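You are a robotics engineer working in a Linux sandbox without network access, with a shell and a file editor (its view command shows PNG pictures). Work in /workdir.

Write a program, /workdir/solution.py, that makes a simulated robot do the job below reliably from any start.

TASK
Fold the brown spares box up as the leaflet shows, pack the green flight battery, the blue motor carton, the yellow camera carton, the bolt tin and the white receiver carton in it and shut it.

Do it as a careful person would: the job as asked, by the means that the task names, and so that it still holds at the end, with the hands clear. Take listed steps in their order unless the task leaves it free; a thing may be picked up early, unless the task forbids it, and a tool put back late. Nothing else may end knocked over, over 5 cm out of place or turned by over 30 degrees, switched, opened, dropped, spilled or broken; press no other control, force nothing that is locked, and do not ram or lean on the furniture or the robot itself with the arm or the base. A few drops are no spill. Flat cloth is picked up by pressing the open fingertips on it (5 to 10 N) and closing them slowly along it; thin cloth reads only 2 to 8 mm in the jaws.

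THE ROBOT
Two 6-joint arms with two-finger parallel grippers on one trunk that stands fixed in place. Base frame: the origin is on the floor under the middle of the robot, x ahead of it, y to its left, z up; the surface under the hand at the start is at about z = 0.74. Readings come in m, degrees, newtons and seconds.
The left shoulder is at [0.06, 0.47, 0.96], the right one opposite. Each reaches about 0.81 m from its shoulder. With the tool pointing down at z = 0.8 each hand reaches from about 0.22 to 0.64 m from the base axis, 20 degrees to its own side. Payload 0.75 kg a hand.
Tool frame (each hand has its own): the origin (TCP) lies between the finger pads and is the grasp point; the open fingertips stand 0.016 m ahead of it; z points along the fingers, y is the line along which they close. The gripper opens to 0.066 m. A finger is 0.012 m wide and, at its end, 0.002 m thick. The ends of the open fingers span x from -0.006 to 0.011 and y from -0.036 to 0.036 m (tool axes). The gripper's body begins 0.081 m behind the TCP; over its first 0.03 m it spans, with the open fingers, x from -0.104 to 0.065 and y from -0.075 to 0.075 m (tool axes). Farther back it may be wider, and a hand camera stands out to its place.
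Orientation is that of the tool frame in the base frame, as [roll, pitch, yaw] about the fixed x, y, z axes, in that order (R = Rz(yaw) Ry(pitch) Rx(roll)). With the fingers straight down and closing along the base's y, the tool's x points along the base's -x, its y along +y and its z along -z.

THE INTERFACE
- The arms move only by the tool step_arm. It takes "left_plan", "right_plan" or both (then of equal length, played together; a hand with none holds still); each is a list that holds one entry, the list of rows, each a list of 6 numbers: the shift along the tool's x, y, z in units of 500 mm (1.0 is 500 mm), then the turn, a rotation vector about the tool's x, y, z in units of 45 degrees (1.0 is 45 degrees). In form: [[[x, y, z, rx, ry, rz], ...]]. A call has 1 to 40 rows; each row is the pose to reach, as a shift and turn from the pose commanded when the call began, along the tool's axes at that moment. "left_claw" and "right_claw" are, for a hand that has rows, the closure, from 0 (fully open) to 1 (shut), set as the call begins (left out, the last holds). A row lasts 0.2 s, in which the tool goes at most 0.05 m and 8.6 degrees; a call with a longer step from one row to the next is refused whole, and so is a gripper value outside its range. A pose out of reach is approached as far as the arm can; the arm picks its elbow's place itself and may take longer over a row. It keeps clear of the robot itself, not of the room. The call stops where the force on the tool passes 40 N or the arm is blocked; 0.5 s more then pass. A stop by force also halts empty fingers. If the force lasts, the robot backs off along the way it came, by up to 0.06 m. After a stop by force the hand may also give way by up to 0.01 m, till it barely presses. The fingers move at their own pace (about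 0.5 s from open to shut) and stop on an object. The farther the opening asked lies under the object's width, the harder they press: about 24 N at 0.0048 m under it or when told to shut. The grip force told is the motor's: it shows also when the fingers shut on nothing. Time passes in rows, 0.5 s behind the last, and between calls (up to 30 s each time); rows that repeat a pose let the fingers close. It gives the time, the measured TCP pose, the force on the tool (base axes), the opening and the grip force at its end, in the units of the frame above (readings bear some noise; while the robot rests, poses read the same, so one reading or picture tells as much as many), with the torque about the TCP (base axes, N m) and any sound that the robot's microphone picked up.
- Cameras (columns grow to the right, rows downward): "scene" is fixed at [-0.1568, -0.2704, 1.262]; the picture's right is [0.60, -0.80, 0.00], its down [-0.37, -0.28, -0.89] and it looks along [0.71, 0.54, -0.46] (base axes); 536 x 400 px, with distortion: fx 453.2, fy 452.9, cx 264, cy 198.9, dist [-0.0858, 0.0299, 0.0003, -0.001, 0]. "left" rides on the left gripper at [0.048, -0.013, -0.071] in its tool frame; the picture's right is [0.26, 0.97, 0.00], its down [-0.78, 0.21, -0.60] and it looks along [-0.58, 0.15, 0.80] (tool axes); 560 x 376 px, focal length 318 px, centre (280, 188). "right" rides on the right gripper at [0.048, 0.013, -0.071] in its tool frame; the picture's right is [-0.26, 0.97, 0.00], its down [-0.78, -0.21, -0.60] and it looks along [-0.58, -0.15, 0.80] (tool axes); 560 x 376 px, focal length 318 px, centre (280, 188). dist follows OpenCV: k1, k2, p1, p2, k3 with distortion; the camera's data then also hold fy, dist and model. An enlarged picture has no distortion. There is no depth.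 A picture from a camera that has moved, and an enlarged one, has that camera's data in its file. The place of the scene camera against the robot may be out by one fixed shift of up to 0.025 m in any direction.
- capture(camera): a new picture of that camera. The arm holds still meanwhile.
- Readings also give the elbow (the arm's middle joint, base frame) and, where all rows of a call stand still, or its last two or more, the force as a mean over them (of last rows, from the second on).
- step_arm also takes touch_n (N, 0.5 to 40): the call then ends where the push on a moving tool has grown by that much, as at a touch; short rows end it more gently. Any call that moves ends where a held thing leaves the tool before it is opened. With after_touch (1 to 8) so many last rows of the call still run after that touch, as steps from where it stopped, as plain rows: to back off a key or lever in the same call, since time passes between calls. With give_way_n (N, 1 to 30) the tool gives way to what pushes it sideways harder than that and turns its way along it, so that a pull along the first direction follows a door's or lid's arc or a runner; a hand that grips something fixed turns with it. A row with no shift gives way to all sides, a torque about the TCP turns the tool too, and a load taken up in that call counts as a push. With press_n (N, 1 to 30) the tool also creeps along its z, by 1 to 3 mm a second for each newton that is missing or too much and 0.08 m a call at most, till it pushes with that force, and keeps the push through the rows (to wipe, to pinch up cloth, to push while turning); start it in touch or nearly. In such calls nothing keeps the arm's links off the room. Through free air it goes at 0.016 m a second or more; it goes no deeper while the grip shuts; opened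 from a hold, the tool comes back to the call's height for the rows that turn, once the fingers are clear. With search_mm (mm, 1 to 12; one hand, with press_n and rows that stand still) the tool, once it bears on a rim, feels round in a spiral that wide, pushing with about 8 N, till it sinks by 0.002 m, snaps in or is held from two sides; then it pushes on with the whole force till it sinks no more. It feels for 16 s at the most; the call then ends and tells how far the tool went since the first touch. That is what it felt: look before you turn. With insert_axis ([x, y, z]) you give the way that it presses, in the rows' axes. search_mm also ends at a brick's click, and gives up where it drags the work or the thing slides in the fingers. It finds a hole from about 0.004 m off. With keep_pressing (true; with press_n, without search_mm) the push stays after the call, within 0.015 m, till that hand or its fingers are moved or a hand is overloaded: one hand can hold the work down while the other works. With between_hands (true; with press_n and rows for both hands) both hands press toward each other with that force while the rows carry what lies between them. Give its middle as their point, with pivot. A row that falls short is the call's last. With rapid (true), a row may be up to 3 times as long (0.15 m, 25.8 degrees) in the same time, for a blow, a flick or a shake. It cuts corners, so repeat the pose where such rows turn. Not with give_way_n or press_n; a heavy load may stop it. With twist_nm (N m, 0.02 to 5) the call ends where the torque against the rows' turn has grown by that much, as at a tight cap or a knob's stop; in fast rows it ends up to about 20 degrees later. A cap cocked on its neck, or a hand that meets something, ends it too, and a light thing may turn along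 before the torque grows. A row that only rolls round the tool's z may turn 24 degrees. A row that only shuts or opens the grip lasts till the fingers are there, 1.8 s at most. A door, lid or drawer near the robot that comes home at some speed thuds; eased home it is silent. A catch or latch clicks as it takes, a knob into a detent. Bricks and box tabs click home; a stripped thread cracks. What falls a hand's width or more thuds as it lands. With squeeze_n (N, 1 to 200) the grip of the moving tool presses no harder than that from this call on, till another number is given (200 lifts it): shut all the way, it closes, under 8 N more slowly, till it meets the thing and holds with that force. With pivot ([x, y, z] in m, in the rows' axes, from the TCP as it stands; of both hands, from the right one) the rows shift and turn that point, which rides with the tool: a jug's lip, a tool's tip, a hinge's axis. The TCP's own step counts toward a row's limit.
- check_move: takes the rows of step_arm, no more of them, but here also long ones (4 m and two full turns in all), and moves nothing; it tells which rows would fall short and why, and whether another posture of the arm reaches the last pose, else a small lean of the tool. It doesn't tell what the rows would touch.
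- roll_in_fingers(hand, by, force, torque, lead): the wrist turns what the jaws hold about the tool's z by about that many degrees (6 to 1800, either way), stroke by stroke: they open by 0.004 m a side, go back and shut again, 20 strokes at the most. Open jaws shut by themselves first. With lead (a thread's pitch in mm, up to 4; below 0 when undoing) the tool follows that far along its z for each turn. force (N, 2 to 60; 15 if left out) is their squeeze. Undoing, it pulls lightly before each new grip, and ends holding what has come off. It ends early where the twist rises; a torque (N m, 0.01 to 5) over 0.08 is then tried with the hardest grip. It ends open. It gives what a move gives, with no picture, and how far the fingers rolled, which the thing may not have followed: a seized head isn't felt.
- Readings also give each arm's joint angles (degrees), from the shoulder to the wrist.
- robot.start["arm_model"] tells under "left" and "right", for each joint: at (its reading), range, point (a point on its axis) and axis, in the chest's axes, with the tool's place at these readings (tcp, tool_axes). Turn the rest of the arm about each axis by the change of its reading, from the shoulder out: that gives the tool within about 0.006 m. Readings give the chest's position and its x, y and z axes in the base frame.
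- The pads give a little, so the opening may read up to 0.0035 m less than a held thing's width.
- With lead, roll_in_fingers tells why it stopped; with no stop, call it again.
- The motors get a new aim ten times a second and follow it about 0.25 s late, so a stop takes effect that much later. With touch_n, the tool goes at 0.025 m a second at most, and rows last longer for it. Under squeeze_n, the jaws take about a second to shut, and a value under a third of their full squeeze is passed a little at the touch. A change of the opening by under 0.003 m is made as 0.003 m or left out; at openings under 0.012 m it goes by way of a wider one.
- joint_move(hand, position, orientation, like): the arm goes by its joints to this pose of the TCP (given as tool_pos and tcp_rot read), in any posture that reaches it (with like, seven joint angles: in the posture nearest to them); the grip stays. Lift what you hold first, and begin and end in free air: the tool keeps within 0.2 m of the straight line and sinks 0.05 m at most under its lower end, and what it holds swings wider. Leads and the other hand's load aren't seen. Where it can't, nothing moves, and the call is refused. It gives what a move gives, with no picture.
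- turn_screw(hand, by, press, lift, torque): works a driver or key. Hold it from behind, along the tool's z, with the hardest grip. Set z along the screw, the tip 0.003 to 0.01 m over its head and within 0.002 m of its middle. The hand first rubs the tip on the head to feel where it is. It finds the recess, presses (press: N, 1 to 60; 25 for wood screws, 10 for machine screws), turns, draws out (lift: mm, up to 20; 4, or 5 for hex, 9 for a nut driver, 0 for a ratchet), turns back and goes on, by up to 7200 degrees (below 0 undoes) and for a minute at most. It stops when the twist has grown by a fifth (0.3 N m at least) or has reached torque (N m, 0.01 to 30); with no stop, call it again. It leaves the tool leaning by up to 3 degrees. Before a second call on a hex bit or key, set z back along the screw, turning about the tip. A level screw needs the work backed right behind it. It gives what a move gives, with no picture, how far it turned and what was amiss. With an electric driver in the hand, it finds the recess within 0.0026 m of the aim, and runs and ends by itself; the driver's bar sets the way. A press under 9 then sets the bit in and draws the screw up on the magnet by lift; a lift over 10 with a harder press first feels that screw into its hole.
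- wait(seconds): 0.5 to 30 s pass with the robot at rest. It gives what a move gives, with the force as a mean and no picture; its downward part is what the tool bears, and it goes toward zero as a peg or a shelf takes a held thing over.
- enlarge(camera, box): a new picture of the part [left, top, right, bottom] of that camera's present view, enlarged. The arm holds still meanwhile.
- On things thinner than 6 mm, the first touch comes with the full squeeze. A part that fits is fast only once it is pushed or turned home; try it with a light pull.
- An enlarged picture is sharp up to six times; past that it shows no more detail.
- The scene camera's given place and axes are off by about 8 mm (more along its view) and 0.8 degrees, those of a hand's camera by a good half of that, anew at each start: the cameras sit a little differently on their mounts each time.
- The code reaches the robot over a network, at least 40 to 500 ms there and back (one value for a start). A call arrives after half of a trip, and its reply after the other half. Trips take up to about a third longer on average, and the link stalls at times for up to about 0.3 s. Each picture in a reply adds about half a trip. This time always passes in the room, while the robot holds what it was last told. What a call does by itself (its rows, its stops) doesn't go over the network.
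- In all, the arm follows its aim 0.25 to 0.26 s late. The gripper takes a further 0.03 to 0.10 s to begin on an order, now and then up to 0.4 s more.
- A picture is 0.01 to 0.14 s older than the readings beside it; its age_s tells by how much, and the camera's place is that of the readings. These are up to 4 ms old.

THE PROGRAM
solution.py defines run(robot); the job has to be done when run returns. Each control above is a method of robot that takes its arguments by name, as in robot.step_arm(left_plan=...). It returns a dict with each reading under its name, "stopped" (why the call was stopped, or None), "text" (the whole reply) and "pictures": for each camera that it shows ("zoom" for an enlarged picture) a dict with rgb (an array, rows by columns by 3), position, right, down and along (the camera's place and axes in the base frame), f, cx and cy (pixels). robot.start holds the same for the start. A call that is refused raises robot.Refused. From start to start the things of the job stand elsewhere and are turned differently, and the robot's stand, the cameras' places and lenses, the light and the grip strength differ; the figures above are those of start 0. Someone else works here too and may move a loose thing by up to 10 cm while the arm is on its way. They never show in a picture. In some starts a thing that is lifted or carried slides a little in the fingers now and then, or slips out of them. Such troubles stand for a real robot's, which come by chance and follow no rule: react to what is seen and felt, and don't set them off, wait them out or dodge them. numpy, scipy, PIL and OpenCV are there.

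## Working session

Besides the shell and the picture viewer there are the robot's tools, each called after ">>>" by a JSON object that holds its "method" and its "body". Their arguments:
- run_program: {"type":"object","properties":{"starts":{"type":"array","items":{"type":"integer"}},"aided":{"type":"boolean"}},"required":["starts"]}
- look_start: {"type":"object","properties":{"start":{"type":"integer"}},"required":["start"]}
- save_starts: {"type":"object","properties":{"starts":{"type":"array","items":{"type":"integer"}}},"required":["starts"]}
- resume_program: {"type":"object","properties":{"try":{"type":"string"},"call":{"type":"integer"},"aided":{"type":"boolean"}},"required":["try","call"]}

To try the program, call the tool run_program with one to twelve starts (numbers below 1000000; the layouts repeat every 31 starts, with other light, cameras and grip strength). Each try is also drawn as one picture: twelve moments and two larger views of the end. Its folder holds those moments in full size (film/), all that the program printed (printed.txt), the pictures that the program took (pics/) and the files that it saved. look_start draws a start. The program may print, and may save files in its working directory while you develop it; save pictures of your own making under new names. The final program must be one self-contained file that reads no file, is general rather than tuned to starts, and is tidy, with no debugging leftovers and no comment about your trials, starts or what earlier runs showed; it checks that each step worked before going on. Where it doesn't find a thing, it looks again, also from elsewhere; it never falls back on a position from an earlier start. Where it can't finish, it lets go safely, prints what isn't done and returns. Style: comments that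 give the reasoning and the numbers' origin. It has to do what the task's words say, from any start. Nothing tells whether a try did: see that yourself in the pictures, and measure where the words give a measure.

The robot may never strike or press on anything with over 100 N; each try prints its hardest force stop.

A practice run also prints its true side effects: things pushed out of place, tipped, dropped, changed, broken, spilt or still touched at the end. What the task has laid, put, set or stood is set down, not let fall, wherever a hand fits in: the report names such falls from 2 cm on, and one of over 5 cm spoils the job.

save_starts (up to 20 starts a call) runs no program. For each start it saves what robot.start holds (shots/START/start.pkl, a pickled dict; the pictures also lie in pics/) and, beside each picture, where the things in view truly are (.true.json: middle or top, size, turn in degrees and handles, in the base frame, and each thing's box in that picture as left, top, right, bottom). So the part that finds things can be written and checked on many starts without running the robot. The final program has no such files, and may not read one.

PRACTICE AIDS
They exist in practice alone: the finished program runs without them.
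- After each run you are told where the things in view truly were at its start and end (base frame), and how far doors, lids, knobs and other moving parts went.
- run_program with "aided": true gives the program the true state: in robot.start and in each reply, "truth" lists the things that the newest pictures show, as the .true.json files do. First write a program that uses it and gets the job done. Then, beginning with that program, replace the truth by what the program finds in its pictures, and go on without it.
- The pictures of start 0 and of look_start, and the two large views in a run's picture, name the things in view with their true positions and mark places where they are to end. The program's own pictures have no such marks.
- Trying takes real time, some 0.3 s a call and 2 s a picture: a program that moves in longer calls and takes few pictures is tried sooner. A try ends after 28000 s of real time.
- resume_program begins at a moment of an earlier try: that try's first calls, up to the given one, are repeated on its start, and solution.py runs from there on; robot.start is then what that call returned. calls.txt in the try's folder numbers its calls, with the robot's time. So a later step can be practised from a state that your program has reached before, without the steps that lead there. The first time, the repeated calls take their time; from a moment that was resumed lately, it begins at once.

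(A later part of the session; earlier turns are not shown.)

```bash
cd /workdir && cat src/see.py src/box.py src/track.py
```

```text
from arm import *
# ---------------------------------------------------------------- pictures

def layers(shot):
    """Brightness and brownness. Card is far redder than blue under any lamp; the table, the
    walls and the robot are grey. The 60 keeps the grain of dark places down."""
    if "light" not in shot:
        rgb = shot["rgb"].astype(np.float32)
        shot["light"] = rgb.sum(2)
        shot["brown"] = (rgb[..., 0] - rgb[..., 2]) / (shot["light"] + 60)
    return shot["light"], shot["brown"]


def normals(shot, view, points, along, outward):
    """Pixels of edge points and the edges' normals in the picture, pointing outward."""
    uv = pixels(shot, apply(view, points))
    t = pixels(shot, apply(view, points + along * MM)) - uv
    n = np.c_[t[:, 1], -t[:, 0]] / (np.linalg.norm(t, axis=1)[:, None] + 1e-9)
    out = pixels(shot, apply(view, points + outward * MM)) - uv
    return uv, n * np.sign((n * out).sum(1))[:, None]


def steepest_fall(image, uv, n, reach):
    """Where, within 'reach' pixels along each normal, the image falls most over 3 pixels."""
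    k = np.arange(-reach - 2, reach + 2.1, 0.5)
    lines = uv[:, None] + k[None, :, None] * n[:, None]
    side = np.c_[n[:, 1], -n[:, 0]][:, None]
    values = sum(sample(image, lines + side * d) for d in (-1.5, 0, 1.5)) / 3
    fall = cv2.GaussianBlur(values[:, :-6] - values[:, 6:], (5, 1), 0)
    i, r = fall[:, 1:-1].argmax(1) + 1, np.arange(len(uv))
    a, b, c = fall[r, i - 1], fall[r, i], fall[r, i + 1]
    offset = k[i + 3] + np.clip(0.25 * (a - c) / np.minimum(a - 2 * b + c, -1e-6), -0.5, 0.5)
    return uv + offset[:, None] * n, b


class Edges:
    """Points of a model's edges and where a picture shows them."""

    def __init__(self, shot, points, n, hits, keep):
        self.shot, self.points, self.n, self.hits = shot, points[keep], n[keep], hits[keep]

    def misfit(self, view):
        return ((pixels(self.shot, apply(view, self.points)) - self.hits) * self.n).sum(1)


def finger_edges(shot, view, reach):
    """The outline of the two open fingertips, dark against what lies behind."""
    points, along, outward = [], [], []
    for k in (-1, 1):
        for a, b, out in (((9.0, 35.2, 14), (13.0, 43.8, -6), (1, 0, 0)),
                          ((7.1, 33, 16), (0.1, 33, 16), (0, -1, 0)),
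                          ((-2.1, 33.2, 14), (-10.2, 35.4, -9), (0, -1, 0))):
            a, b, out = np.multiply([a, b, out], [1, k, 1])
            points += list(np.linspace(a, b, 8) * MM)
            along += [unit(b - a)] * 8
            outward += [out] * 8
    points = np.array(points)
    uv, n = normals(shot, view, points, np.array(along), np.array(outward, float))
    hits, rise = steepest_fall(-layers(shot)[0], uv, n, reach)
    return Edges(shot, points, n, hits, rise > 50)


# Half the outline of the flat blank (mm), from a rectified picture of it. Origin: the middle of
# the floor panel, on the table; y runs toward the lid.
HALF = np.array([(36, -200), (38, -203), (69, -203), (71, -200), (90.8, -200), (94.3, -144), (100.3, -144),
                 (100.3, -148), (136.5, -148), (146, -128), (146, -89.2), (148, -89.2), (148, 89.2),
                 (146, 89.2), (146, 128), (136.5, 148), (100.3, 148), (93, 149.6), (101, 151.3), (109.5, 157),
                 (118, 167.5), (127, 182), (135, 197.5), (135, 293), (93, 309.6), (92.7, 316.7), (87, 317),
                 (76, 359.6)]) * MM
OUTLINE = np.vstack([HALF, HALF[::-1] * [-1, 1]])
CARD = 3 * MM


def rim_points(polygon, step=6 * MM):
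    """Points along the sides of a polygon (counter-clockwise), with the sides' directions."""
    points, along = [], []
    for a, b in zip(polygon, np.roll(polygon, -1, 0)):
        length = np.linalg.norm(b - a)
        if length > 8 * MM:
            n = int(length / step)
            points += list(a + (np.arange(n)[:, None] + 0.5) / n * (b - a))
            along += [(b - a) / length] * n
    return np.pad(points, ((0, 0), (0, 1))), np.pad(along, ((0, 0), (0, 1)))


def card_edges(shot, view, points, along, outward, reach):
    """Where card gives way to something grey that is not a dark finger in front of it."""
    light, brown = layers(shot)
    uv, n = normals(shot, view, points, along, outward)
    hits, fall = steepest_fall(brown, uv, n, reach)
    inner, outer = sample(light, hits[:, None] + np.array([-3, 3])[:, None] * n[:, None]).T
    keep = (fall > 0.05) & in_view(shot, hits) & (outer > 0.45 * inner) & (apply(view, points)[:, 2] > 0.03)
    return Edges(shot, points, n, hits, keep)


def blank_edges(shot, view, reach):
    points, along = rim_points(OUTLINE)
    outward = np.cross(along, Z)
    # Where the cut face is in view, the outline is its lower edge.
    points[:, 2] = np.where(((inv(view)[:3, 3] - points) * outward).sum(1) > 0, 0, CARD)
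    return card_edges(shot, view, points, along, outward, reach)


def fit_view(find, shot, view, reaches, doubt=(0.05, 0.1)):
    """Refine the pose of a model in the camera's axes, in ever narrower searches. 'doubt' is
    how far (m, radians) it may go for the cost of one pixel."""
    for reach in reaches:
        edges = find(shot, view, reach)
        x = least_squares(lambda x: np.r_[edges.misfit(nudge(x) @ view), x / np.repeat(doubt, 3)],
                          np.zeros(6), loss="cauchy", f_scale=max(0.4, reach / 8), x_scale=0.01, max_nfev=25).x
        view = nudge(x) @ view
    return view, find(shot, view, reaches[-1])


def borne_out(fit):
    """How many of a fit's edge points lie where the picture shows them."""
    view, edges = fit
    return (np.abs(edges.misfit(view)) < 0.7).sum()


def calibrate(shots, blank):
    """Find each arm's zero errors and camera seat, and the blank's place, from pictures
    {arm: [shot]} that show the flat blank beyond the open fingers. Returns the blank's pose
    and the misfit, which is about 0.6 if all agrees."""
    seen = {}
    for arm, series in shots.items():
        bright = dict(series[0], rgb=np.percentile([s["rgb"] for s in series], 75, axis=0))
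        bright.pop("light", None)
        # A finger has several edges side by side, so the fit begins from all round the camera's given seat.
        fits = [fit_view(finger_edges, bright, pose(p=p) @ inv(arm.mount), (20, 10, 5, 2), (0.01, 0.003))
                for p in product((-0.009, 0, 0.009), repeat=3)]
        tips = max(fits, key=borne_out)
        fits = [fit_view(blank_edges, shot, inv(shot["pose"]) @ shot["blank"], (20, 10, 5, 3)) for shot in series]
        seen[arm] = tips[1], [fit for fit in fits if borne_out(fit) > 50]
        if borne_out(tips) < 40 or len(seen[arm][1]) < 4:  # the fingertips have 48 points
            return blank, np.inf
    # The spreads are those of the robot's data sheet: wrist zeros 2 degrees, camera seat 5 mm and
    # 0.4 degrees. A picture's own pose may be off by 0.7 mm and 0.12 degrees (play in the gears).
    spread = np.r_[np.radians([0.6, 0.6, 0.6, 2, 2, 2]), [5 * MM] * 3, np.radians([0.45] * 3), [1 * MM] * 3]
    play = np.r_[[0.7 * MM] * 3, np.radians([0.12] * 3)]
    base = np.r_[blank[:2, 3], np.arctan2(blank[1, 0], blank[0, 0]), blank[2, 3]]

    def whitened(edges, view):
        """The edges' own best view and the matrix that weighs a step from it."""
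        fit = least_squares(lambda x: edges.misfit(nudge(x) @ view), np.zeros(6), loss="cauchy", f_scale=0.4, x_scale=0.01)
        info = fit.jac.T @ fit.jac / 0.6 ** 2 + np.eye(6)
        return nudge(fit.x) @ view, np.linalg.cholesky(np.linalg.inv(np.linalg.inv(info) + np.diag(play ** 2))).T

    measured = {arm: [(e.shot["q"], *whitened(e, view)) for view, e in views]
                for arm, (_, views) in seen.items()}

    def unpack(x):
        for i, arm in enumerate(seen):
            v = x[4 + 15 * i:19 + 15 * i] * spread
            arm.zero, arm.seat = v[:6], pose(p=v[12:])
            arm.mount = pose(p=v[6:9]) @ arm.told_mount @ nudge(np.r_[0, 0, 0, v[9:12]])
        return on_table(*(base + x[:4] * [0.03, 0.03, 0.1, 0.002]))

    def misfit(x):
        B, out = unpack(x), [x]
        for arm, (tips, _) in seen.items():
            out.append(tips.misfit(inv(arm.mount)) / 1.0)
            for q, view, weight in measured[arm]:
                D = inv(arm.true(q) @ arm.mount) @ B @ inv(view)
                out.append(weight @ np.r_[D[:3, 3], rotvec(D[:3, :3])])
        return np.concatenate(out)

    fit = least_squares(misfit, np.zeros(4 + 15 * len(seen)), loss="soft_l1", f_scale=2)
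    return unpack(fit.x), np.sqrt(np.mean(fit.fun ** 2))
from see import *
# ---------------------------------------------------------------- the box

def mirrored(half):
    return list(half) + [(-x, y) for x, y in half[::-1]]


def panel_table():
    """name: (parent, a point of the crease, the way the flat panel leaves it, outline), in mm on
    the flat blank, from a rectified picture of it. The origin is the middle of the floor, on the
    table; y runs toward the lid."""
    table = {
        "floor": (None, (0, 0), (0, 1), mirrored([(96.5, -91.5), (96.5, 91.5)])),
        "front wall": ("floor", (0, -91.5), (0, -1), mirrored([(98.3, -142.6), (98.3, -91.5)])),
        "wall top": ("front wall", (0, -142.6), (0, -1), mirrored([(94.3, -148.9), (94.3, -142.6)])),
        "inner wall": ("wall top", (0, -148.9), (0, -1),
                       mirrored([(36, -200), (38, -203), (69, -203), (71, -200), (90.8, -200), (94, -148.9)])),
        "back wall": ("floor", (0, 91.5), (0, 1), mirrored([(96.5, 91.5), (96.5, 142.5)])),
        "lid": ("back wall", (0, 142.5), (0, 1), mirrored([(92.7, 142.5), (92.7, 315.5)])),
        "lid flap": ("lid", (0, 315.5), (0, 1), mirrored([(87, 315.5), (76, 359.6)])),
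    }
    ear = [(100.3, 88), (146, 88), (146, 128), (136.5, 148), (100.3, 148)]
    wing = [(92, 149.6), (101, 151.3), (109.5, 157), (118, 167.5), (127, 182), (135, 197.5), (135, 293), (92, 309.6)]
    for name, s in (("right", 1), ("left", -1)):
        def placed(outline, t=1):
            return [(s * x, t * y) for x, y in outline][::s * t]
        table[name + " side"] = ("floor", (s * 96.5, 0), (s, 0), placed([(96.5, -89.2), (148, -89.2), (148, 89.2), (96.5, 89.2)]))
        table[name + " front ear"] = (name + " side", (s * 123, -88), (0, -1), placed(ear, -1))
        table[name + " back ear"] = (name + " side", (s * 123, 88), (0, 1), placed(ear))
        table[name + " lid wing"] = ("lid", (s * 92, 245), (s, 0), placed(wing))
    return table


class Panel:
    def __init__(self, parent, point, outward, outline):
        self.parent, self.outline = parent, np.array(outline) * MM
        x = np.r_[outward, 0.0]
        # The crease's frame: x leaves it along the flat panel, z is up. Card bends at its middle.
        self.crease = pose(np.c_[x, np.cross(Z, x), Z], np.r_[np.array(point) * MM, CARD / 2])
        self.uncrease = inv(self.crease)
        self.rim, self.along = rim_points(self.outline)
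        skin = np.vstack([np.pad(self.outline, ((0, 0), (0, 1))), self.rim[::4]])
        self.skin = np.vstack([skin, skin + Z * CARD])

    def folded(self, angle):
        return self.crease @ pose(spin(1, -np.radians(angle))) @ self.uncrease


PANELS = {name: Panel(*row) for name, row in panel_table().items()}


class Box:
    """Where the box is and how far each crease is bent."""

    def __init__(self, place, angles=None):
        self.place = place
        self.angle = dict.fromkeys(PANELS, 0.0) | (angles or {})
        self.frames = {"floor": place}

    def bent(self, angles):
        return Box(self.place, self.angle | angles)

    def frame(self, name):
        """Takes points of the flat blank to where they are on this panel."""
        if name not in self.frames:
            self.frames[name] = self.frame(PANELS[name].parent) @ PANELS[name].folded(self.angle[name])
        return self.frames[name]

    def crease(self, name):
        return self.frame(PANELS[name].parent) @ PANELS[name].crease

    def slabs(self):
        """For each panel, points all round it."""
        return [apply(self.frame(name), panel.skin) for name, panel in PANELS.items()]
from box import *
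# ---------------------------------------------------------------- finding the box

def colours(shot):
    """Brightness as a share of the table's, brownness beyond the table's, and tint (how far green
    lies under the mean of red and blue). The table is what is grey and not dark."""
    if "colours" not in shot:
        rgb = cv2.GaussianBlur(shot["rgb"].astype(np.float32), (3, 3), 0)
        light = rgb.sum(2)
        brown, tint = (rgb @ np.float32([[1, 1], [0, -2], [-1, 1]]) / (light[..., None] + 60)).transpose(2, 0, 1)
        grey = (np.abs(brown - 0.01) < 0.07) & (np.abs(tint) < 0.04) & (light > 200) & (shot["open"] > 0)
        level = np.percentile(brown[grey], 35) if grey.any() else 0.0
        grey &= np.abs(brown - level) < 0.02
        shot["colours"] = light / (np.median(light[grey]) if grey.any() else 350.0), brown - np.float32(level), tint
    return shot["colours"]


def evidence(shot):
    """+1 where a picture shows card or wood, -1 where it shows something grey like the table, 0 at
    the robot and at all that has a colour. Under any lamp card is 0.13 browner than the table."""
    if "evidence" not in shot:
        light, brown, tint = colours(shot)
        known = (light > np.where(brown > 0.06, 0.25, 0.5)) & (np.abs(tint + 0.01) < 0.06) & (np.abs(brown - 0.08) < 0.14)
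        shot["evidence"] = np.float32(np.clip((brown - 0.06) / 0.03, -1, 1) * known * shot["open"])
    return shot["evidence"]


class Ground:
    """The table from above, in cells of 5 mm."""

    CELL = 5 * MM
    LOW = np.array([0.1, -0.7])
    SHAPE = (160, 320)
    EDGE = 0.32  # the table's near edge lies before this x, wherever the robot stands

    def __init__(self, height):
        self.height = height
        self.points = np.dstack([np.indices(self.SHAPE).transpose(1, 2, 0) * self.CELL + self.LOW,
                                 np.full(self.SHAPE, height)])
        self.votes = np.zeros(self.SHAPE + (3,), np.float32)  # seen at all, as table, as wood

    def drape(self, shot, image):
        """An image of this camera, laid on the table; 0 where the camera does not look."""
        points = apply(inv(shot["pose"]), self.points)
        uv = pixels(shot, points)
        seen = in_view(shot, uv) & (points[..., 2] > 0.6 * np.linalg.norm(points, axis=2))
        return (sample(image, uv).T * seen.T).T

    def find(self, box, shots, reach=np.inf, turn=180):
        """Slide and turn the box's outline, as each camera would see it, over the pictures: up to 'reach'
        and 'turn' degrees from its place. Returns its best place and the share of the outline and of a
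        grey rim round it that fits there."""
        views = [(shot["pose"][:3, 3] - np.r_[box.place[:2, 3], self.height], np.float32(self.drape(shot, evidence(shot)))) for shot in shots]
        allowed = np.linalg.norm(self.points[..., :2] - box.place[:2, 3], axis=2) < reach
        slabs, rim, found = Box(np.eye(4), box.angle).slabs(), np.ones((11, 11)), []
        for heading in heading_of(box.place) + np.radians(range(-turn, turn + 1, 3)):
            fits = 0
            for eye, seen in views:
                inside = np.zeros((161, 161), np.uint8)
                for slab in slabs:
                    rays = slab @ spin(2, heading).T - eye
                    cells = (eye + rays * eye[2] / np.maximum(-rays[:, 2:], 0.03))[:, 1::-1] / self.CELL + 80
                    cv2.fillConvexPoly(inside, cv2.convexHull(np.int32(cells * 16)), 1, shift=4)
                stencil = (2 * np.float32(inside) - cv2.dilate(inside, rim)) * (1 - 0.7 * np.float32(cv2.erode(inside, rim)))
                fits += cv2.filter2D(seen, -1, stencil / np.abs(stencil).sum(), borderType=cv2.BORDER_CONSTANT) * allowed
            found.append((fits.max() / len(shots), heading, np.unravel_index(fits.argmax(), fits.shape)))
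        share, heading, cell = max(found)
        return pose(spin(2, heading), self.points[cell]), share

    def add(self, shot, box):
        """Count what a picture shows of each cell; the box hides what lies behind it."""
        light, brown, tint = colours(shot)
        grey = (np.abs(brown) < 0.035) & (np.abs(tint) < 0.035) & (np.abs(light - 0.95) < 0.42)
        shown = shot["open"] * (1 - cv2.dilate(painted(shot, box.slabs()), np.ones((7, 7))))
        self.votes += self.drape(shot, np.float32(np.dstack([shown, shown * grey, shown * (evidence(shot) > 0.5)])))

    def clear(self, box):
        """Under the box and just round it there is nothing else."""
        under = np.zeros(self.SHAPE, np.uint8)
        for slab in box.slabs():
            cv2.fillConvexPoly(under, cv2.convexHull(np.int32((slab[:, :2] - self.LOW)[:, ::-1] / self.CELL + 0.5)), 1)
        self.votes[cv2.dilate(under, np.ones((5, 5))) > 0] = 99, 99, 0

    def update(self, goods=()):
        """How far each cell lies from all that is on the table ('to_things'), and from all but the
        goods and the board that they stand on ('to_tall'). What was not seen counts as a thing."""
        seen, grey, wood = self.votes.transpose(2, 0, 1)
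        x = self.points[..., 0]
        bare = (grey > 0.45 * seen + 0.1) | (x < self.EDGE)
        under = np.zeros(self.SHAPE, bool)
        for thing in goods:
            under |= thing.distance(self.points) < 0.025
        parts = cv2.connectedComponents(np.uint8((wood > 0.45 * seen + 0.1) | under))[1]
        self.board = np.isin(parts, parts[under]) & ~bare

        def distance(free):
            things = cv2.morphologyEx(np.uint8(~free), cv2.MORPH_OPEN, np.ones((3, 3)))
            return (cv2.distanceTransform(1 - things, cv2.DIST_L2, 5) - cv2.distanceTransform(things, cv2.DIST_L2, 5)) * self.CELL

        self.to_things, self.to_tall = distance(bare), distance(bare | self.board)

    def at(self, cells, points):
        i = np.clip(np.rint((points[..., :2] - self.LOW) / self.CELL).astype(int), 0, np.array(self.SHAPE) - 1)
        return cells[i[..., 0], i[..., 1]]


def outline_edges(box, shot, reach):
    """For each panel, the edges that the camera sees against the table. Of a cut edge's two
    corners, that one counts whose one face is turned to the camera and the other away."""
    cover, found, expected = np.float32(painted(shot, box.slabs())), {}, 0
    for name, panel in PANELS.items():
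        view = inv(shot["pose"]) @ box.frame(name)
        eye, outward = inv(view)[:3, 3], np.cross(panel.along, Z)
        upper = (eye[2] > CARD / 2) != (((eye - panel.rim) * outward).sum(1) > 0)
        points, outward = panel.rim + np.outer(upper, Z) * CARD, outward + np.outer(2 * upper - 1, Z)
        uv, n = normals(shot, view, points, panel.along, outward)
        beyond = uv[:, None] + np.array([2.5, 6])[:, None] * n[:, None]
        free = (sample(cover, beyond).sum(1) == 0) & in_view(shot, uv, 8) & (apply(view, points)[:, 2] > 0.05)
        free &= sample(shot["open"], beyond).all(1)
        if free.any():
            found[name] = card_edges(shot, view, points[free], panel.along[free], outward[free], reach)
            expected += (sample(evidence(shot), beyond[free])[:, 1] != 0).sum()
    return found, expected


def refit(box, shots, loose):
    """Fit the box's place and the creases {name: (least, most)} to pictures; all other bent creases
    may give a little. Returns the share of its outline that the pictures bear out, and the box."""
    names, known = [name for name in PANELS if name in loose or box.angle[name]], box.angle
    views = [inv(shot["pose"]) for shot in shots]
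    for reach in (26, 13, 6, 3):
        if reach in (26, 6):
            for name, (least, most) in loose.items():
                trials = [box.bent({name: a}) for a in np.arange(least, most + 1, 3.0)]
                box = max(trials, key=lambda b: sum(np.vdot(np.float32(painted(s, b.slabs())), evidence(s)) for s in shots)
                          - 3 * abs(b.angle[name] - box.angle[name]))
        found = [outline_edges(box, shot, reach) for shot in shots]
        prior = np.array([(box if name in loose else Box(box.place, known)).angle[name] for name in names])
        doubt = np.array([8 if name in loose else 1 for name in names])  # degrees, for the cost of a pixel

        def moved(x):
            return Box(box.place @ on_table(x[0] * 0.01, x[1] * 0.01, x[2] * 0.07, 0), known | dict(zip(names, prior + doubt * x[3:])))

        def offsets(b):
            return np.concatenate([[]] + [e.misfit(view @ b.frame(name)) for view, (edges, _) in zip(views, found)
                                          for name, e in edges.items()])

        def misfit(x):
            scale = max(0.7, reach / 6)
            off = offsets(moved(x)) / scale
            return np.r_[x, scale * np.sign(off) * np.sqrt(np.log1p(off ** 2))]

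        box = moved(least_squares(misfit, np.zeros(3 + len(names)), max_nfev=8, ftol=1e-3).x)
    return (np.abs(offsets(box)) < 1.6).sum() / max(sum(expected for _, expected in found), 60), box
```

```bash
cd /workdir && cat src/goods.py src/bench.py src/survey.py
```

```text
from track import *
# ---------------------------------------------------------------- finding the goods

class Block:
    """Something box-shaped that stands on its 'place'."""

    def __init__(self, place, size):
        self.place, self.size = place, np.array(size, float)

    def corners(self):
        return apply(self.place, np.array([(x, y, z) for x in (-0.5, 0.5) for y in (-0.5, 0.5) for z in (0, 1)]) * self.size)

    def distance(self, points):
        d = np.abs(apply(inv(self.place), points) - self.size * Z / 2) - self.size / 2
        return np.linalg.norm(np.maximum(d, 0), axis=-1) + np.minimum(d.max(-1), 0)


# Length, width and height (mm) as pictures show them, and the paint: the range of its hue (degrees)
# and its least saturation at both ends of that; None for white or bare metal. Glare turns the
# yellow pale and greenish, while card and wood stay below hue 45.
TIN = "bolt tin"
GOODS = {
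    "green flight battery": ((75, 34, 29), (95, 158, 0.22, 0.22)),
    "blue motor carton": ((44, 44, 27), (205, 248, 0.42, 0.42)),
    "yellow camera carton": ((50, 36, 26), (42, 68, 0.53, 0.2)),
    TIN: ((45, 45, 20), None),
    "white receiver carton": ((42, 30, 20), None),
}
BOARD = 6 * MM  # thickness of the wooden board that they come on


def is_round(name, size):
    return name == TIN and size[0] == size[1]


def paint(shot, hue):
    """1 where a picture has this hue; for None, where it is grey and brighter than the table, as
    the tops of the tin (1.3 to 1.5 times) and of the white carton (1.6) are."""
    if hue is None:
        light, brown, tint = colours(shot)
        return np.float32(np.clip((light - 1.1) / 0.16, 0, 1) * (np.abs(brown) < 0.05) * (np.abs(tint) < 0.06))
    h, s, v = cv2.split(cv2.cvtColor(np.float32(cv2.GaussianBlur(shot["rgb"], (3, 3), 0)), cv2.COLOR_RGB2HSV))
    return np.float32((h > hue[0]) & (h < hue[1]) & (s > np.interp(h, hue[:2], hue[2:])) & (v > 50))


def without(shot, things):
    """The picture with these things masked."""
    return shot | {"open": shot["open"] * (1 - cv2.dilate(painted(shot, [thing.corners() for thing in things]), np.ones((5, 5))))}


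def match(shot, name, size, foot, around, reach, cell, headings):
    """Lay the picture on a level plane through the thing and slide its outline over that, up to
    'reach' from 'around'. A coloured thing shows its sides too, a bright one only its top.
    Returns the share of the outline that is filled, less that of a rim round it, and the place."""
    hue, half = GOODS[name][1], int(0.07 / cell)
    steps = np.arange(-int(reach / cell) - half, int(reach / cell) + half + 1) * cell
    level = foot + size[2] * (1 if hue is None else 0.5)
    plane = np.dstack(np.meshgrid(around[0] + steps, around[1] + steps, level, indexing="ij"))
    points = apply(inv(shot["pose"]), plane)
    uv = pixels(shot, points)
    seen = in_view(shot, uv) & (points[..., 2] > 0.05)

    def disc(diameter):
        return cv2.getStructuringElement(cv2.MORPH_ELLIPSE, (int(diameter / cell) | 1,) * 2)

    # The print leaves holes and notches in the paint; the hull of each small patch is free of them.
    image = sample(paint(shot, hue) * shot["open"], uv) * seen
    image = cv2.morphologyEx(np.uint8(image > 0.35), cv2.MORPH_CLOSE, disc(0.008))
    for patch in cv2.findContours(image, cv2.RETR_EXTERNAL, cv2.CHAIN_APPROX_SIMPLE)[0]:
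        if cv2.minEnclosingCircle(patch)[1] * cell < 0.06:
            cv2.fillConvexPoly(image, cv2.convexHull(patch), 1)
    eye = shot["pose"][:3, 3] - np.r_[around[:2], level]
    circle = is_round(name, size)
    angles = np.radians(range(0, 360, 10) if circle else range(45, 360, 90))
    outline = np.c_[np.cos(angles), np.sin(angles)] * size[:2] / (2 if circle else np.sqrt(2))
    found = []
    for heading in headings[:1] if circle else headings:
        corners = outline @ spin(2, heading)[:2, :2].T
        shown = [eye[:2] + (corners - eye[:2]) * eye[2] / (eye[2] - k * (foot + size[2] - level)) for k in (-1, 1)]
        cells = np.vstack(shown)[:, ::-1] / cell + half
        inside = cv2.fillConvexPoly(np.zeros((2 * half + 1,) * 2, np.uint8), cv2.convexHull(np.int32(cells * 16)), 1, shift=4)
        rim = cv2.dilate(inside, disc(0.014)) - inside
        fits = cv2.matchTemplate(np.float32(image), np.float32(inside / inside.sum() - rim / rim.sum()), cv2.TM_CCORR)
        found.append((fits.max(), heading, np.unravel_index(fits.argmax(), fits.shape)))
    share, heading, (i, j) = max(found)
    return share, on_table(*plane[i + half, j + half, :2], heading, foot)


def spot(shot, name, size, table, around, reach):
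    """How well the thing fits anywhere within 'reach' of 'around', and the thing as it lies there."""
    _, place = match(shot, name, size, table, around, reach, 3 * MM, np.radians(range(0, 180, 15)))
    angles = np.radians(range(0, 360, 10))
    ring = apply(place, np.c_[np.cos(angles), np.sin(angles), 0 * angles] * (size / 2 + 0.012))
    foot = table + BOARD * ((sample(evidence(shot), pixels(shot, apply(inv(shot["pose"]), ring))[None]) > 0.5).mean() > 0.3)
    share, place = match(shot, name, size, foot, place[:3, 3], 0.012, MM, np.radians(range(0, 180, 3)))
    for other, (its_size, hue) in GOODS.items():  # the tin and the white carton differ in shape only
        if hue == GOODS[name][1] and other != name:
            if match(shot, other, np.array(its_size) * MM, foot, place[:3, 3], 0.008, MM, np.radians(range(0, 180, 6)))[0] > share:
                return 0.0, None
    return share, Block(place, size)
from goods import *
# ---------------------------------------------------------------- the work place

PARK = np.radians([5, 0, 75, 0, 95, 0])  # hand high beside the work, clear of the other arm
TRUNK = Block(pose(), (0.36, 1.2, 0.93))  # the robot keeps its hands out of this (from check_move)


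def ease(arm, poses):
    """The least margin of the joints over the poses; more than 20 degrees is of no use."""
    q, least = None, 20.0
    for T in poses:
        q = arm.solve(T, q)
        if q is None:
            return -180.0
        least = min(least, arm.margin(q))
    return least


def viewpoint(arm, eye, target, right):
    """The tool pose that puts the hand's camera at 'eye', with 'target' a little above the middle
    of its picture, where the fingers hide the least."""
    z = unit(target - eye)
    x = unit(right - z * np.dot(right, z))
    return pose(np.c_[x, np.cross(z, x), z] @ spin(0, np.radians(-8)), eye) @ inv(arm.mount)


class Bench:
    """What is known of the table, the box and the goods, and the free moves among them."""

    def __init__(self, rig):
        self.rig, self.ground = rig, Ground(0.74)
        self.box, self.goods = None, {}
        self.vacated = []  # places on the board from which goods were taken

    def blocks(self, arm, but=None, alone=False):
        """The goods and the robot itself; 'alone', without the other hand, which can make room."""
        other = self.rig.other(arm).goal
        hand = [Block(other @ pose(p=(-0.02, 0, -0.2)), (0.17, 0.15, 0.14)), Block(other @ pose(p=(0, 0, -0.06)), (0.05, 0.1, 0.076))]
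        return [TRUNK] + [t for name, t in self.goods.items() if name != but] + ([] if alone else hand)

    def panels(self):
        spans = {name: (p.outline.min(0), p.outline.max(0)) for name, p in PANELS.items()}
        return [Block(self.box.frame(name) @ pose(p=np.r_[(low + high) / 2, 0]), np.r_[high - low, CARD])
                for name, (low, high) in spans.items()]

    def room(self, poses, blocks, width=OPEN, spared=0.0):
        """How far the hand, but for the last 'spared' m of its fingers, keeps from all things at each
        pose. What is only known as a patch on the table is taken as 6.5 cm high, and as 30 cm at
        the back, where the leaflet stands."""
        skin = hand_points(width)
        skin = skin[skin[:, 2] <= TIP[2] - spared]
        points = np.array([apply(T, skin) for T in poses])
        height = points[..., 2] - self.ground.height
        apart = np.maximum(self.ground.at(self.ground.to_tall, points), height - np.where(points[..., 0] > 0.66, 0.3, 0.065))
        over = height + 0.8 * np.maximum(skin[:, 2] + 0.01, 0)  # the tips may touch the table
        return np.min([apart, over] + [b.distance(points) for b in blocks], axis=(0, 2))

    def best(self, arm, options, what, width=OPEN):
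        """Of the options (cost, poses, way) for work on the box, the way that leaves the joints
        the most margin and the hand 8 mm of room."""
        blocks, panels, top, way = self.blocks(arm), self.panels(), -np.inf, None
        for score, poses, this in sorted(((ease(arm, p) - cost, p, w) for cost, p, w in options), key=lambda o: -o[0]):
            if score <= top:
                break
            room = min(self.room(poses, blocks, width).min(), self.room(poses, panels, width, 0.075).min())
            score -= max(8 - room / MM, 0)
            if score > top:
                top, way = score, this
        if top < -25:
            raise Trouble(f"the {arm.side} hand finds no way to {what}")
        return way, top

    def travel(self, arm, goal, width=None, carried=None):
        """A free move to a pose or to joint angles. It is straight in the joints but for the
        shoulder, which lifts the hand over what is in the way."""
        rig, blocks = self.rig, self.blocks(arm, carried) + self.panels()
        if arm.lost:
            rig.jump(arm, arm.q)
        start, end = arm.aim, arm.solve(goal) if np.ndim(goal) == 2 else goal
        if end is None:
            raise Trouble(f"the {arm.side} hand does not reach {goal[:3, 3].round(3)}")
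        t = np.linspace(0, 1, 19)
        ways = []
        for lift in np.radians(range(0, 41, 5)):
            path = start + np.outer(t, end - start) - np.outer(np.minimum(6 * np.minimum(t, 1 - t), 1) * lift, np.eye(6)[1])
            rooms = self.room([arm.true(q) for q in path], blocks)
            wanted = np.minimum(0.05 if carried else 0.035, np.minimum(rooms[0] + 0.05 * t, rooms[-1] + 0.05 * (1 - t)) - 0.003)
            ways.append((min((rooms - wanted).min(), 0) - lift * MM, path))
            if np.all(rooms > wanted):
                break
        rig.swing(arm, *max(ways, key=lambda way: way[0])[1][[3, 15, 18]], width=width)

    def is_low(self, arm):
        """True if the hand may be touching something; the open lid stands 23 cm high."""
        return arm.now[2, 3] < self.ground.height + 0.25

    def withdraw(self, arm):
        """Let go where the hand is, and leave: first back along the fingers, then up."""
        arm.press, arm.pinning, arm.aim = 0.0, False, arm.q
        back = arm.now @ pose(p=-Z * 0.02)
        self.rig.move(arm, shifted(arm.now, Z * 3 * MM), width=min(arm.width + 0.014, OPEN), squeeze_n=200)
        for rise in (0.07, 0.04, 0.01):
            if ease(arm, [back, shifted(back, Z * rise)]) > -4:
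                self.rig.move(arm, back, shifted(back, Z * rise), step=0.015)
                break

    def until(self, done, step, what, tries=3):
        """Repeat a step until the check says that it has worked."""
        for _ in range(tries):
            try:
                step()
            except Trouble as trouble:
                print(f"{what}: {trouble}")
                for arm in self.rig.arms:
                    if not arm.pinning and self.is_low(arm):
                        self.withdraw(arm)
            if done():
                return
        raise Trouble(f"could not {what}")

    def view(self, arm, target, slant=(0, 0, 0), distance=0.24):
        """A picture of this point, from above or, as 'slant' has it, from one side."""
        options = []
        for aside in [np.zeros(3)] + [rot(Z, a) @ X * r for a in range(0, 360, 45) for r in (0.25, 0.55, 0.9)]:
            for roll in range(0, 360, 30):
                T = viewpoint(arm, target + distance * unit(Z + slant + aside), target, rot(Z, roll) @ X)
                q = arm.solve(T)
                if arm.margin(q) > 3 and q[4] > 0.4:
                    options.append((np.linalg.norm((q - arm.aim) * [2, 2, 1, 1, 1, 0.7]) + 5 * np.linalg.norm(aside), T))
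        blocks = self.blocks(arm) + self.panels()
        for _, T in sorted(options, key=lambda option: option[0]):
            if self.room([T], blocks)[0] > 0.025:
                self.travel(arm, T, OPEN)
                return self.rig.look(arm)
        raise Trouble(f"the {arm.side} hand finds no view of {target.round(2)}")

    def track(self, point=(0, 0, 0), loose=None, slant=(0, 0, 0), spread=(0.22, 0.22, 0), or_else=()):
        """Look at this point of the box (mm, its axes) from two sides and bring its model up to date;
        'or_else' are other angles that it may have. Where the pictures do not bear the model out,
        look again from farther off and other sides."""
        arm, loose = self.rig.left, loose or {}
        for turn, distance in ((0, 0.32), (90, 0.4), (0, 0.32), (45, 0.4), (90, 0.32), (135, 0.4), (45, 0.32)):
            target = apply(self.box.place, np.array(point) * MM)
            slants = [self.box.place[:3, :3] @ (slant + k * rot(Z, turn) @ spread) for k in (-1, 1)]
            slants.sort(key=lambda s: -np.dot(s, arm.now[:3, 3] - target))
            shots = [self.view(arm, target, s, distance) for s in slants]
            states = [self.box.bent(angles) for angles in ({}, *or_else)]
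            share, box = max((refit(state, shots, loose) for state in states), key=lambda fit: fit[0])
            if share < 0.85:  # it may have been pushed or moved
                guesses = [Box(shifted(self.box.place, rot(Z, a) @ X * 0.02), (box if or_else else self.box).angle) for a in range(0, 360, 90)]
                guesses += [Box(self.ground.find(state, shots, 0.14, 72)[0], state.angle) for state in states]
                share, box = max([(share + 0.03, box)] + [refit(guess, shots, loose) for guess in guesses], key=lambda fit: fit[0])
            if share > 0.65:
                jump, self.box = gap(box.place, self.box.place)[0], box
                if distance < 0.35 and jump < 0.05:
                    return self.box.angle
        raise Trouble("the box is not to be seen as expected")

    def nearer(self, point):
        """The arm that looks after this part of the table; the other one makes room."""
        arm = self.rig.right if point[1] < 0.03 else self.rig.left
        self.make_room(arm, point)
        return arm

    def make_room(self, arm, point):
        other = self.rig.other(arm)
        if abs(other.now[1, 3] - point[1]) < 0.3:
            self.travel(other, PARK)

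    def alike(self, name):
        """The other things of the same paint, which might run into this one in a picture."""
        return [thing for other, thing in self.goods.items() if other != name and GOODS[other][1] == GOODS[name][1]]

    def sight(self, arm, names, point):
        """Look down at this point. If one of these things lies there, on any of its faces, note how and
        return its name. Glare can pale a paint, so a fit that leaves doubt gets a second look, from aside."""
        fits = []
        for slant in ((0, 0, 0), (-0.25, 0.2 if arm is self.rig.left else -0.2, 0)):
            shot = self.view(arm, np.r_[point[:2], self.ground.height + 0.025], slant, 0.2)
            self.ground.add(shot, self.box)
            for doubt, order in ((0, [0, 1, 2]), (0.12, [0, 2, 1]), (0.12, [1, 2, 0])):
                for name in names:
                    size = np.array(GOODS[name][0])[order] * MM
                    share, thing = spot(without(shot, self.alike(name)), name, size, self.ground.height, point, 0.05)
                    fits.append((share - doubt, name, thing))
                share, name, thing = max(fits, key=lambda fit: fit[0])
                if share > 0.86:
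                    break
            if not 0.45 < share < 0.86:
                break
        if share < 0.72:
            return None
        self.goods[name] = thing
        return name

    def scan(self, station, missing):
        """One wide picture; what looks like one of the missing things from afar gets a close look."""
        arm = self.nearer(station)
        shot = self.view(arm, np.r_[station, self.ground.height], distance=0.3)
        self.ground.add(shot, self.box)
        passed = [thing for name, thing in self.goods.items() if name not in missing]
        for name in missing * 2:
            if name in missing:
                size = np.array(GOODS[name][0]) * MM
                share, place = match(without(shot, passed), name, size, self.ground.height, station, 0.16, 3 * MM, np.radians(range(0, 180, 15)))
                if share > 0.35:
                    found = place[0, 3] < 0.67 and self.sight(arm, [n for n in missing if GOODS[n][1] == GOODS[name][1]], place[:3, 3])
                    passed.append(self.goods[found] if found else Block(place, size + 0.01))
                    if found:
                        missing.remove(found)

    def seek(self, names):
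        """Search the table for these goods, outward from where they were last seen, or else from the others."""
        def places(names):
            return [self.goods[name].place[:2, 3] for name in names if name in self.goods]

        missing = list(names)
        stations = places(missing) + [np.array([x, y]) for x in (0.37, 0.48, 0.59) for y in np.arange(-0.42, 0.55, 0.12)]
        while missing and stations:
            likely = np.mean(places(missing) or places(GOODS) or [(0.45, -0.2)], axis=0)
            stations.sort(key=lambda station: -np.linalg.norm(station - likely))
            try:
                self.scan(stations.pop(), missing)
            except Trouble as trouble:
                print(f"look for the {missing[0]}: {trouble}")
        if missing:
            raise Trouble(f"the {' and the '.join(missing)} could not be found")
from bench import *
# ---------------------------------------------------------------- looking round

def survey_poses(arm, blank, seed, count=7):
    """Views of the blank that lie far apart in the joints, so that each zero error shows."""
    rng, found = np.random.default_rng(seed), []
    rim = apply(blank, rim_points(OUTLINE)[0])
    for _ in range(1500):
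        target = apply(blank, [0, rng.uniform(-0.05, 0.22), 0])
        eye = target + rng.uniform([-0.2, -0.35, 0.2], [0.1, 0.35, 0.34])
        T = viewpoint(arm, eye, target, rot(Z, rng.uniform(0, 360)) @ X)
        q = arm.solve(T)
        if (arm.margin(q) > 8 and abs(q[3]) < 1.2 and T[2, 2] < -0.55 and T[2, 3] > blank[2, 3] + 0.13
                and 0.29 < T[0, 3] < 0.52 and apply(T, [-0.11, 0, -0.1])[0] < 0.6):
            p = apply(inv(T @ arm.mount), rim)
            # The fingers hide the picture's lower corners.
            clear = (p[:, 2] > 0) & (np.abs(p[:, 0]) < 0.8 * p[:, 2]) & (np.abs(p[:, 1]) < 0.55 * p[:, 2])
            clear &= (p[:, 1] < -0.2 * p[:, 2]) | (np.abs(p[:, 0]) < 0.35 * p[:, 2])
            found.append((clear.sum(), q))
    found = [q for _, q in sorted(found, key=lambda f: -f[0])[:max(2 * count, len(found) // 2)]]
    chosen = found[:1]
    while len(chosen) < min(count, len(found)):
        chosen.append(max(found, key=lambda q: min(np.linalg.norm((q - c) * [2, 2, 1, 1.5, 1.5, 0.7]) for c in chosen)))
    return sorted(chosen, key=lambda q: q[5])


def survey(bench):
    """Find the blank, calibrate both arms on it, find the goods and map the table."""
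    rig, flat, ground = bench.rig, Box(pose(p=X * 0.45)), bench.ground
    for arm in rig.arms:
        rig.jump(arm, PARK)
    blank, share = ground.find(flat, [rig.look()])
    for attempt in range(3):
        if attempt or share < 0.4:  # look for it with the hands' cameras
            shots = []
            for arm in rig.arms:
                for turn in (-25, 15, 50):
                    rig.swing(arm, PARK + np.radians([turn, -10, 0, 0, -25, 0]), width=OPEN)
                    shots.append(rig.look(arm))
                rig.swing(arm, PARK)
            blank = ground.find(flat, shots)[0]
        shots = {arm: [] for arm in rig.arms}
        for arm in rig.arms:
            for q in survey_poses(arm, blank, attempt):
                rig.swing(arm, q, width=OPEN)
                shot = rig.look(arm)
                shots[arm].append(shot | {"blank": ground.find(Box(blank), [shot], 0.09, 9)[0]})
            rig.swing(arm, PARK)
        blank, misfit = calibrate(shots, blank)
        if misfit < 0.85 + 0.2 * attempt:
            break
        for arm in rig.arms:
            arm.zero, arm.seat, arm.mount = np.zeros(6), np.eye(4), arm.told_mount
    else:
        raise Trouble("the flat box was not found")
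    bench.box, bench.ground = Box(blank), Ground(blank[2, 3])
    for arm in rig.arms:
        for shot in shots[arm]:
            bench.ground.add(shot | {"pose": arm.true(shot["q"]) @ arm.mount}, bench.box)
    bench.ground.clear(bench.box)
    bench.ground.update()
    bench.seek(GOODS)
    bench.ground.update(bench.goods.values())
    bench.travel(rig.right, PARK)
```

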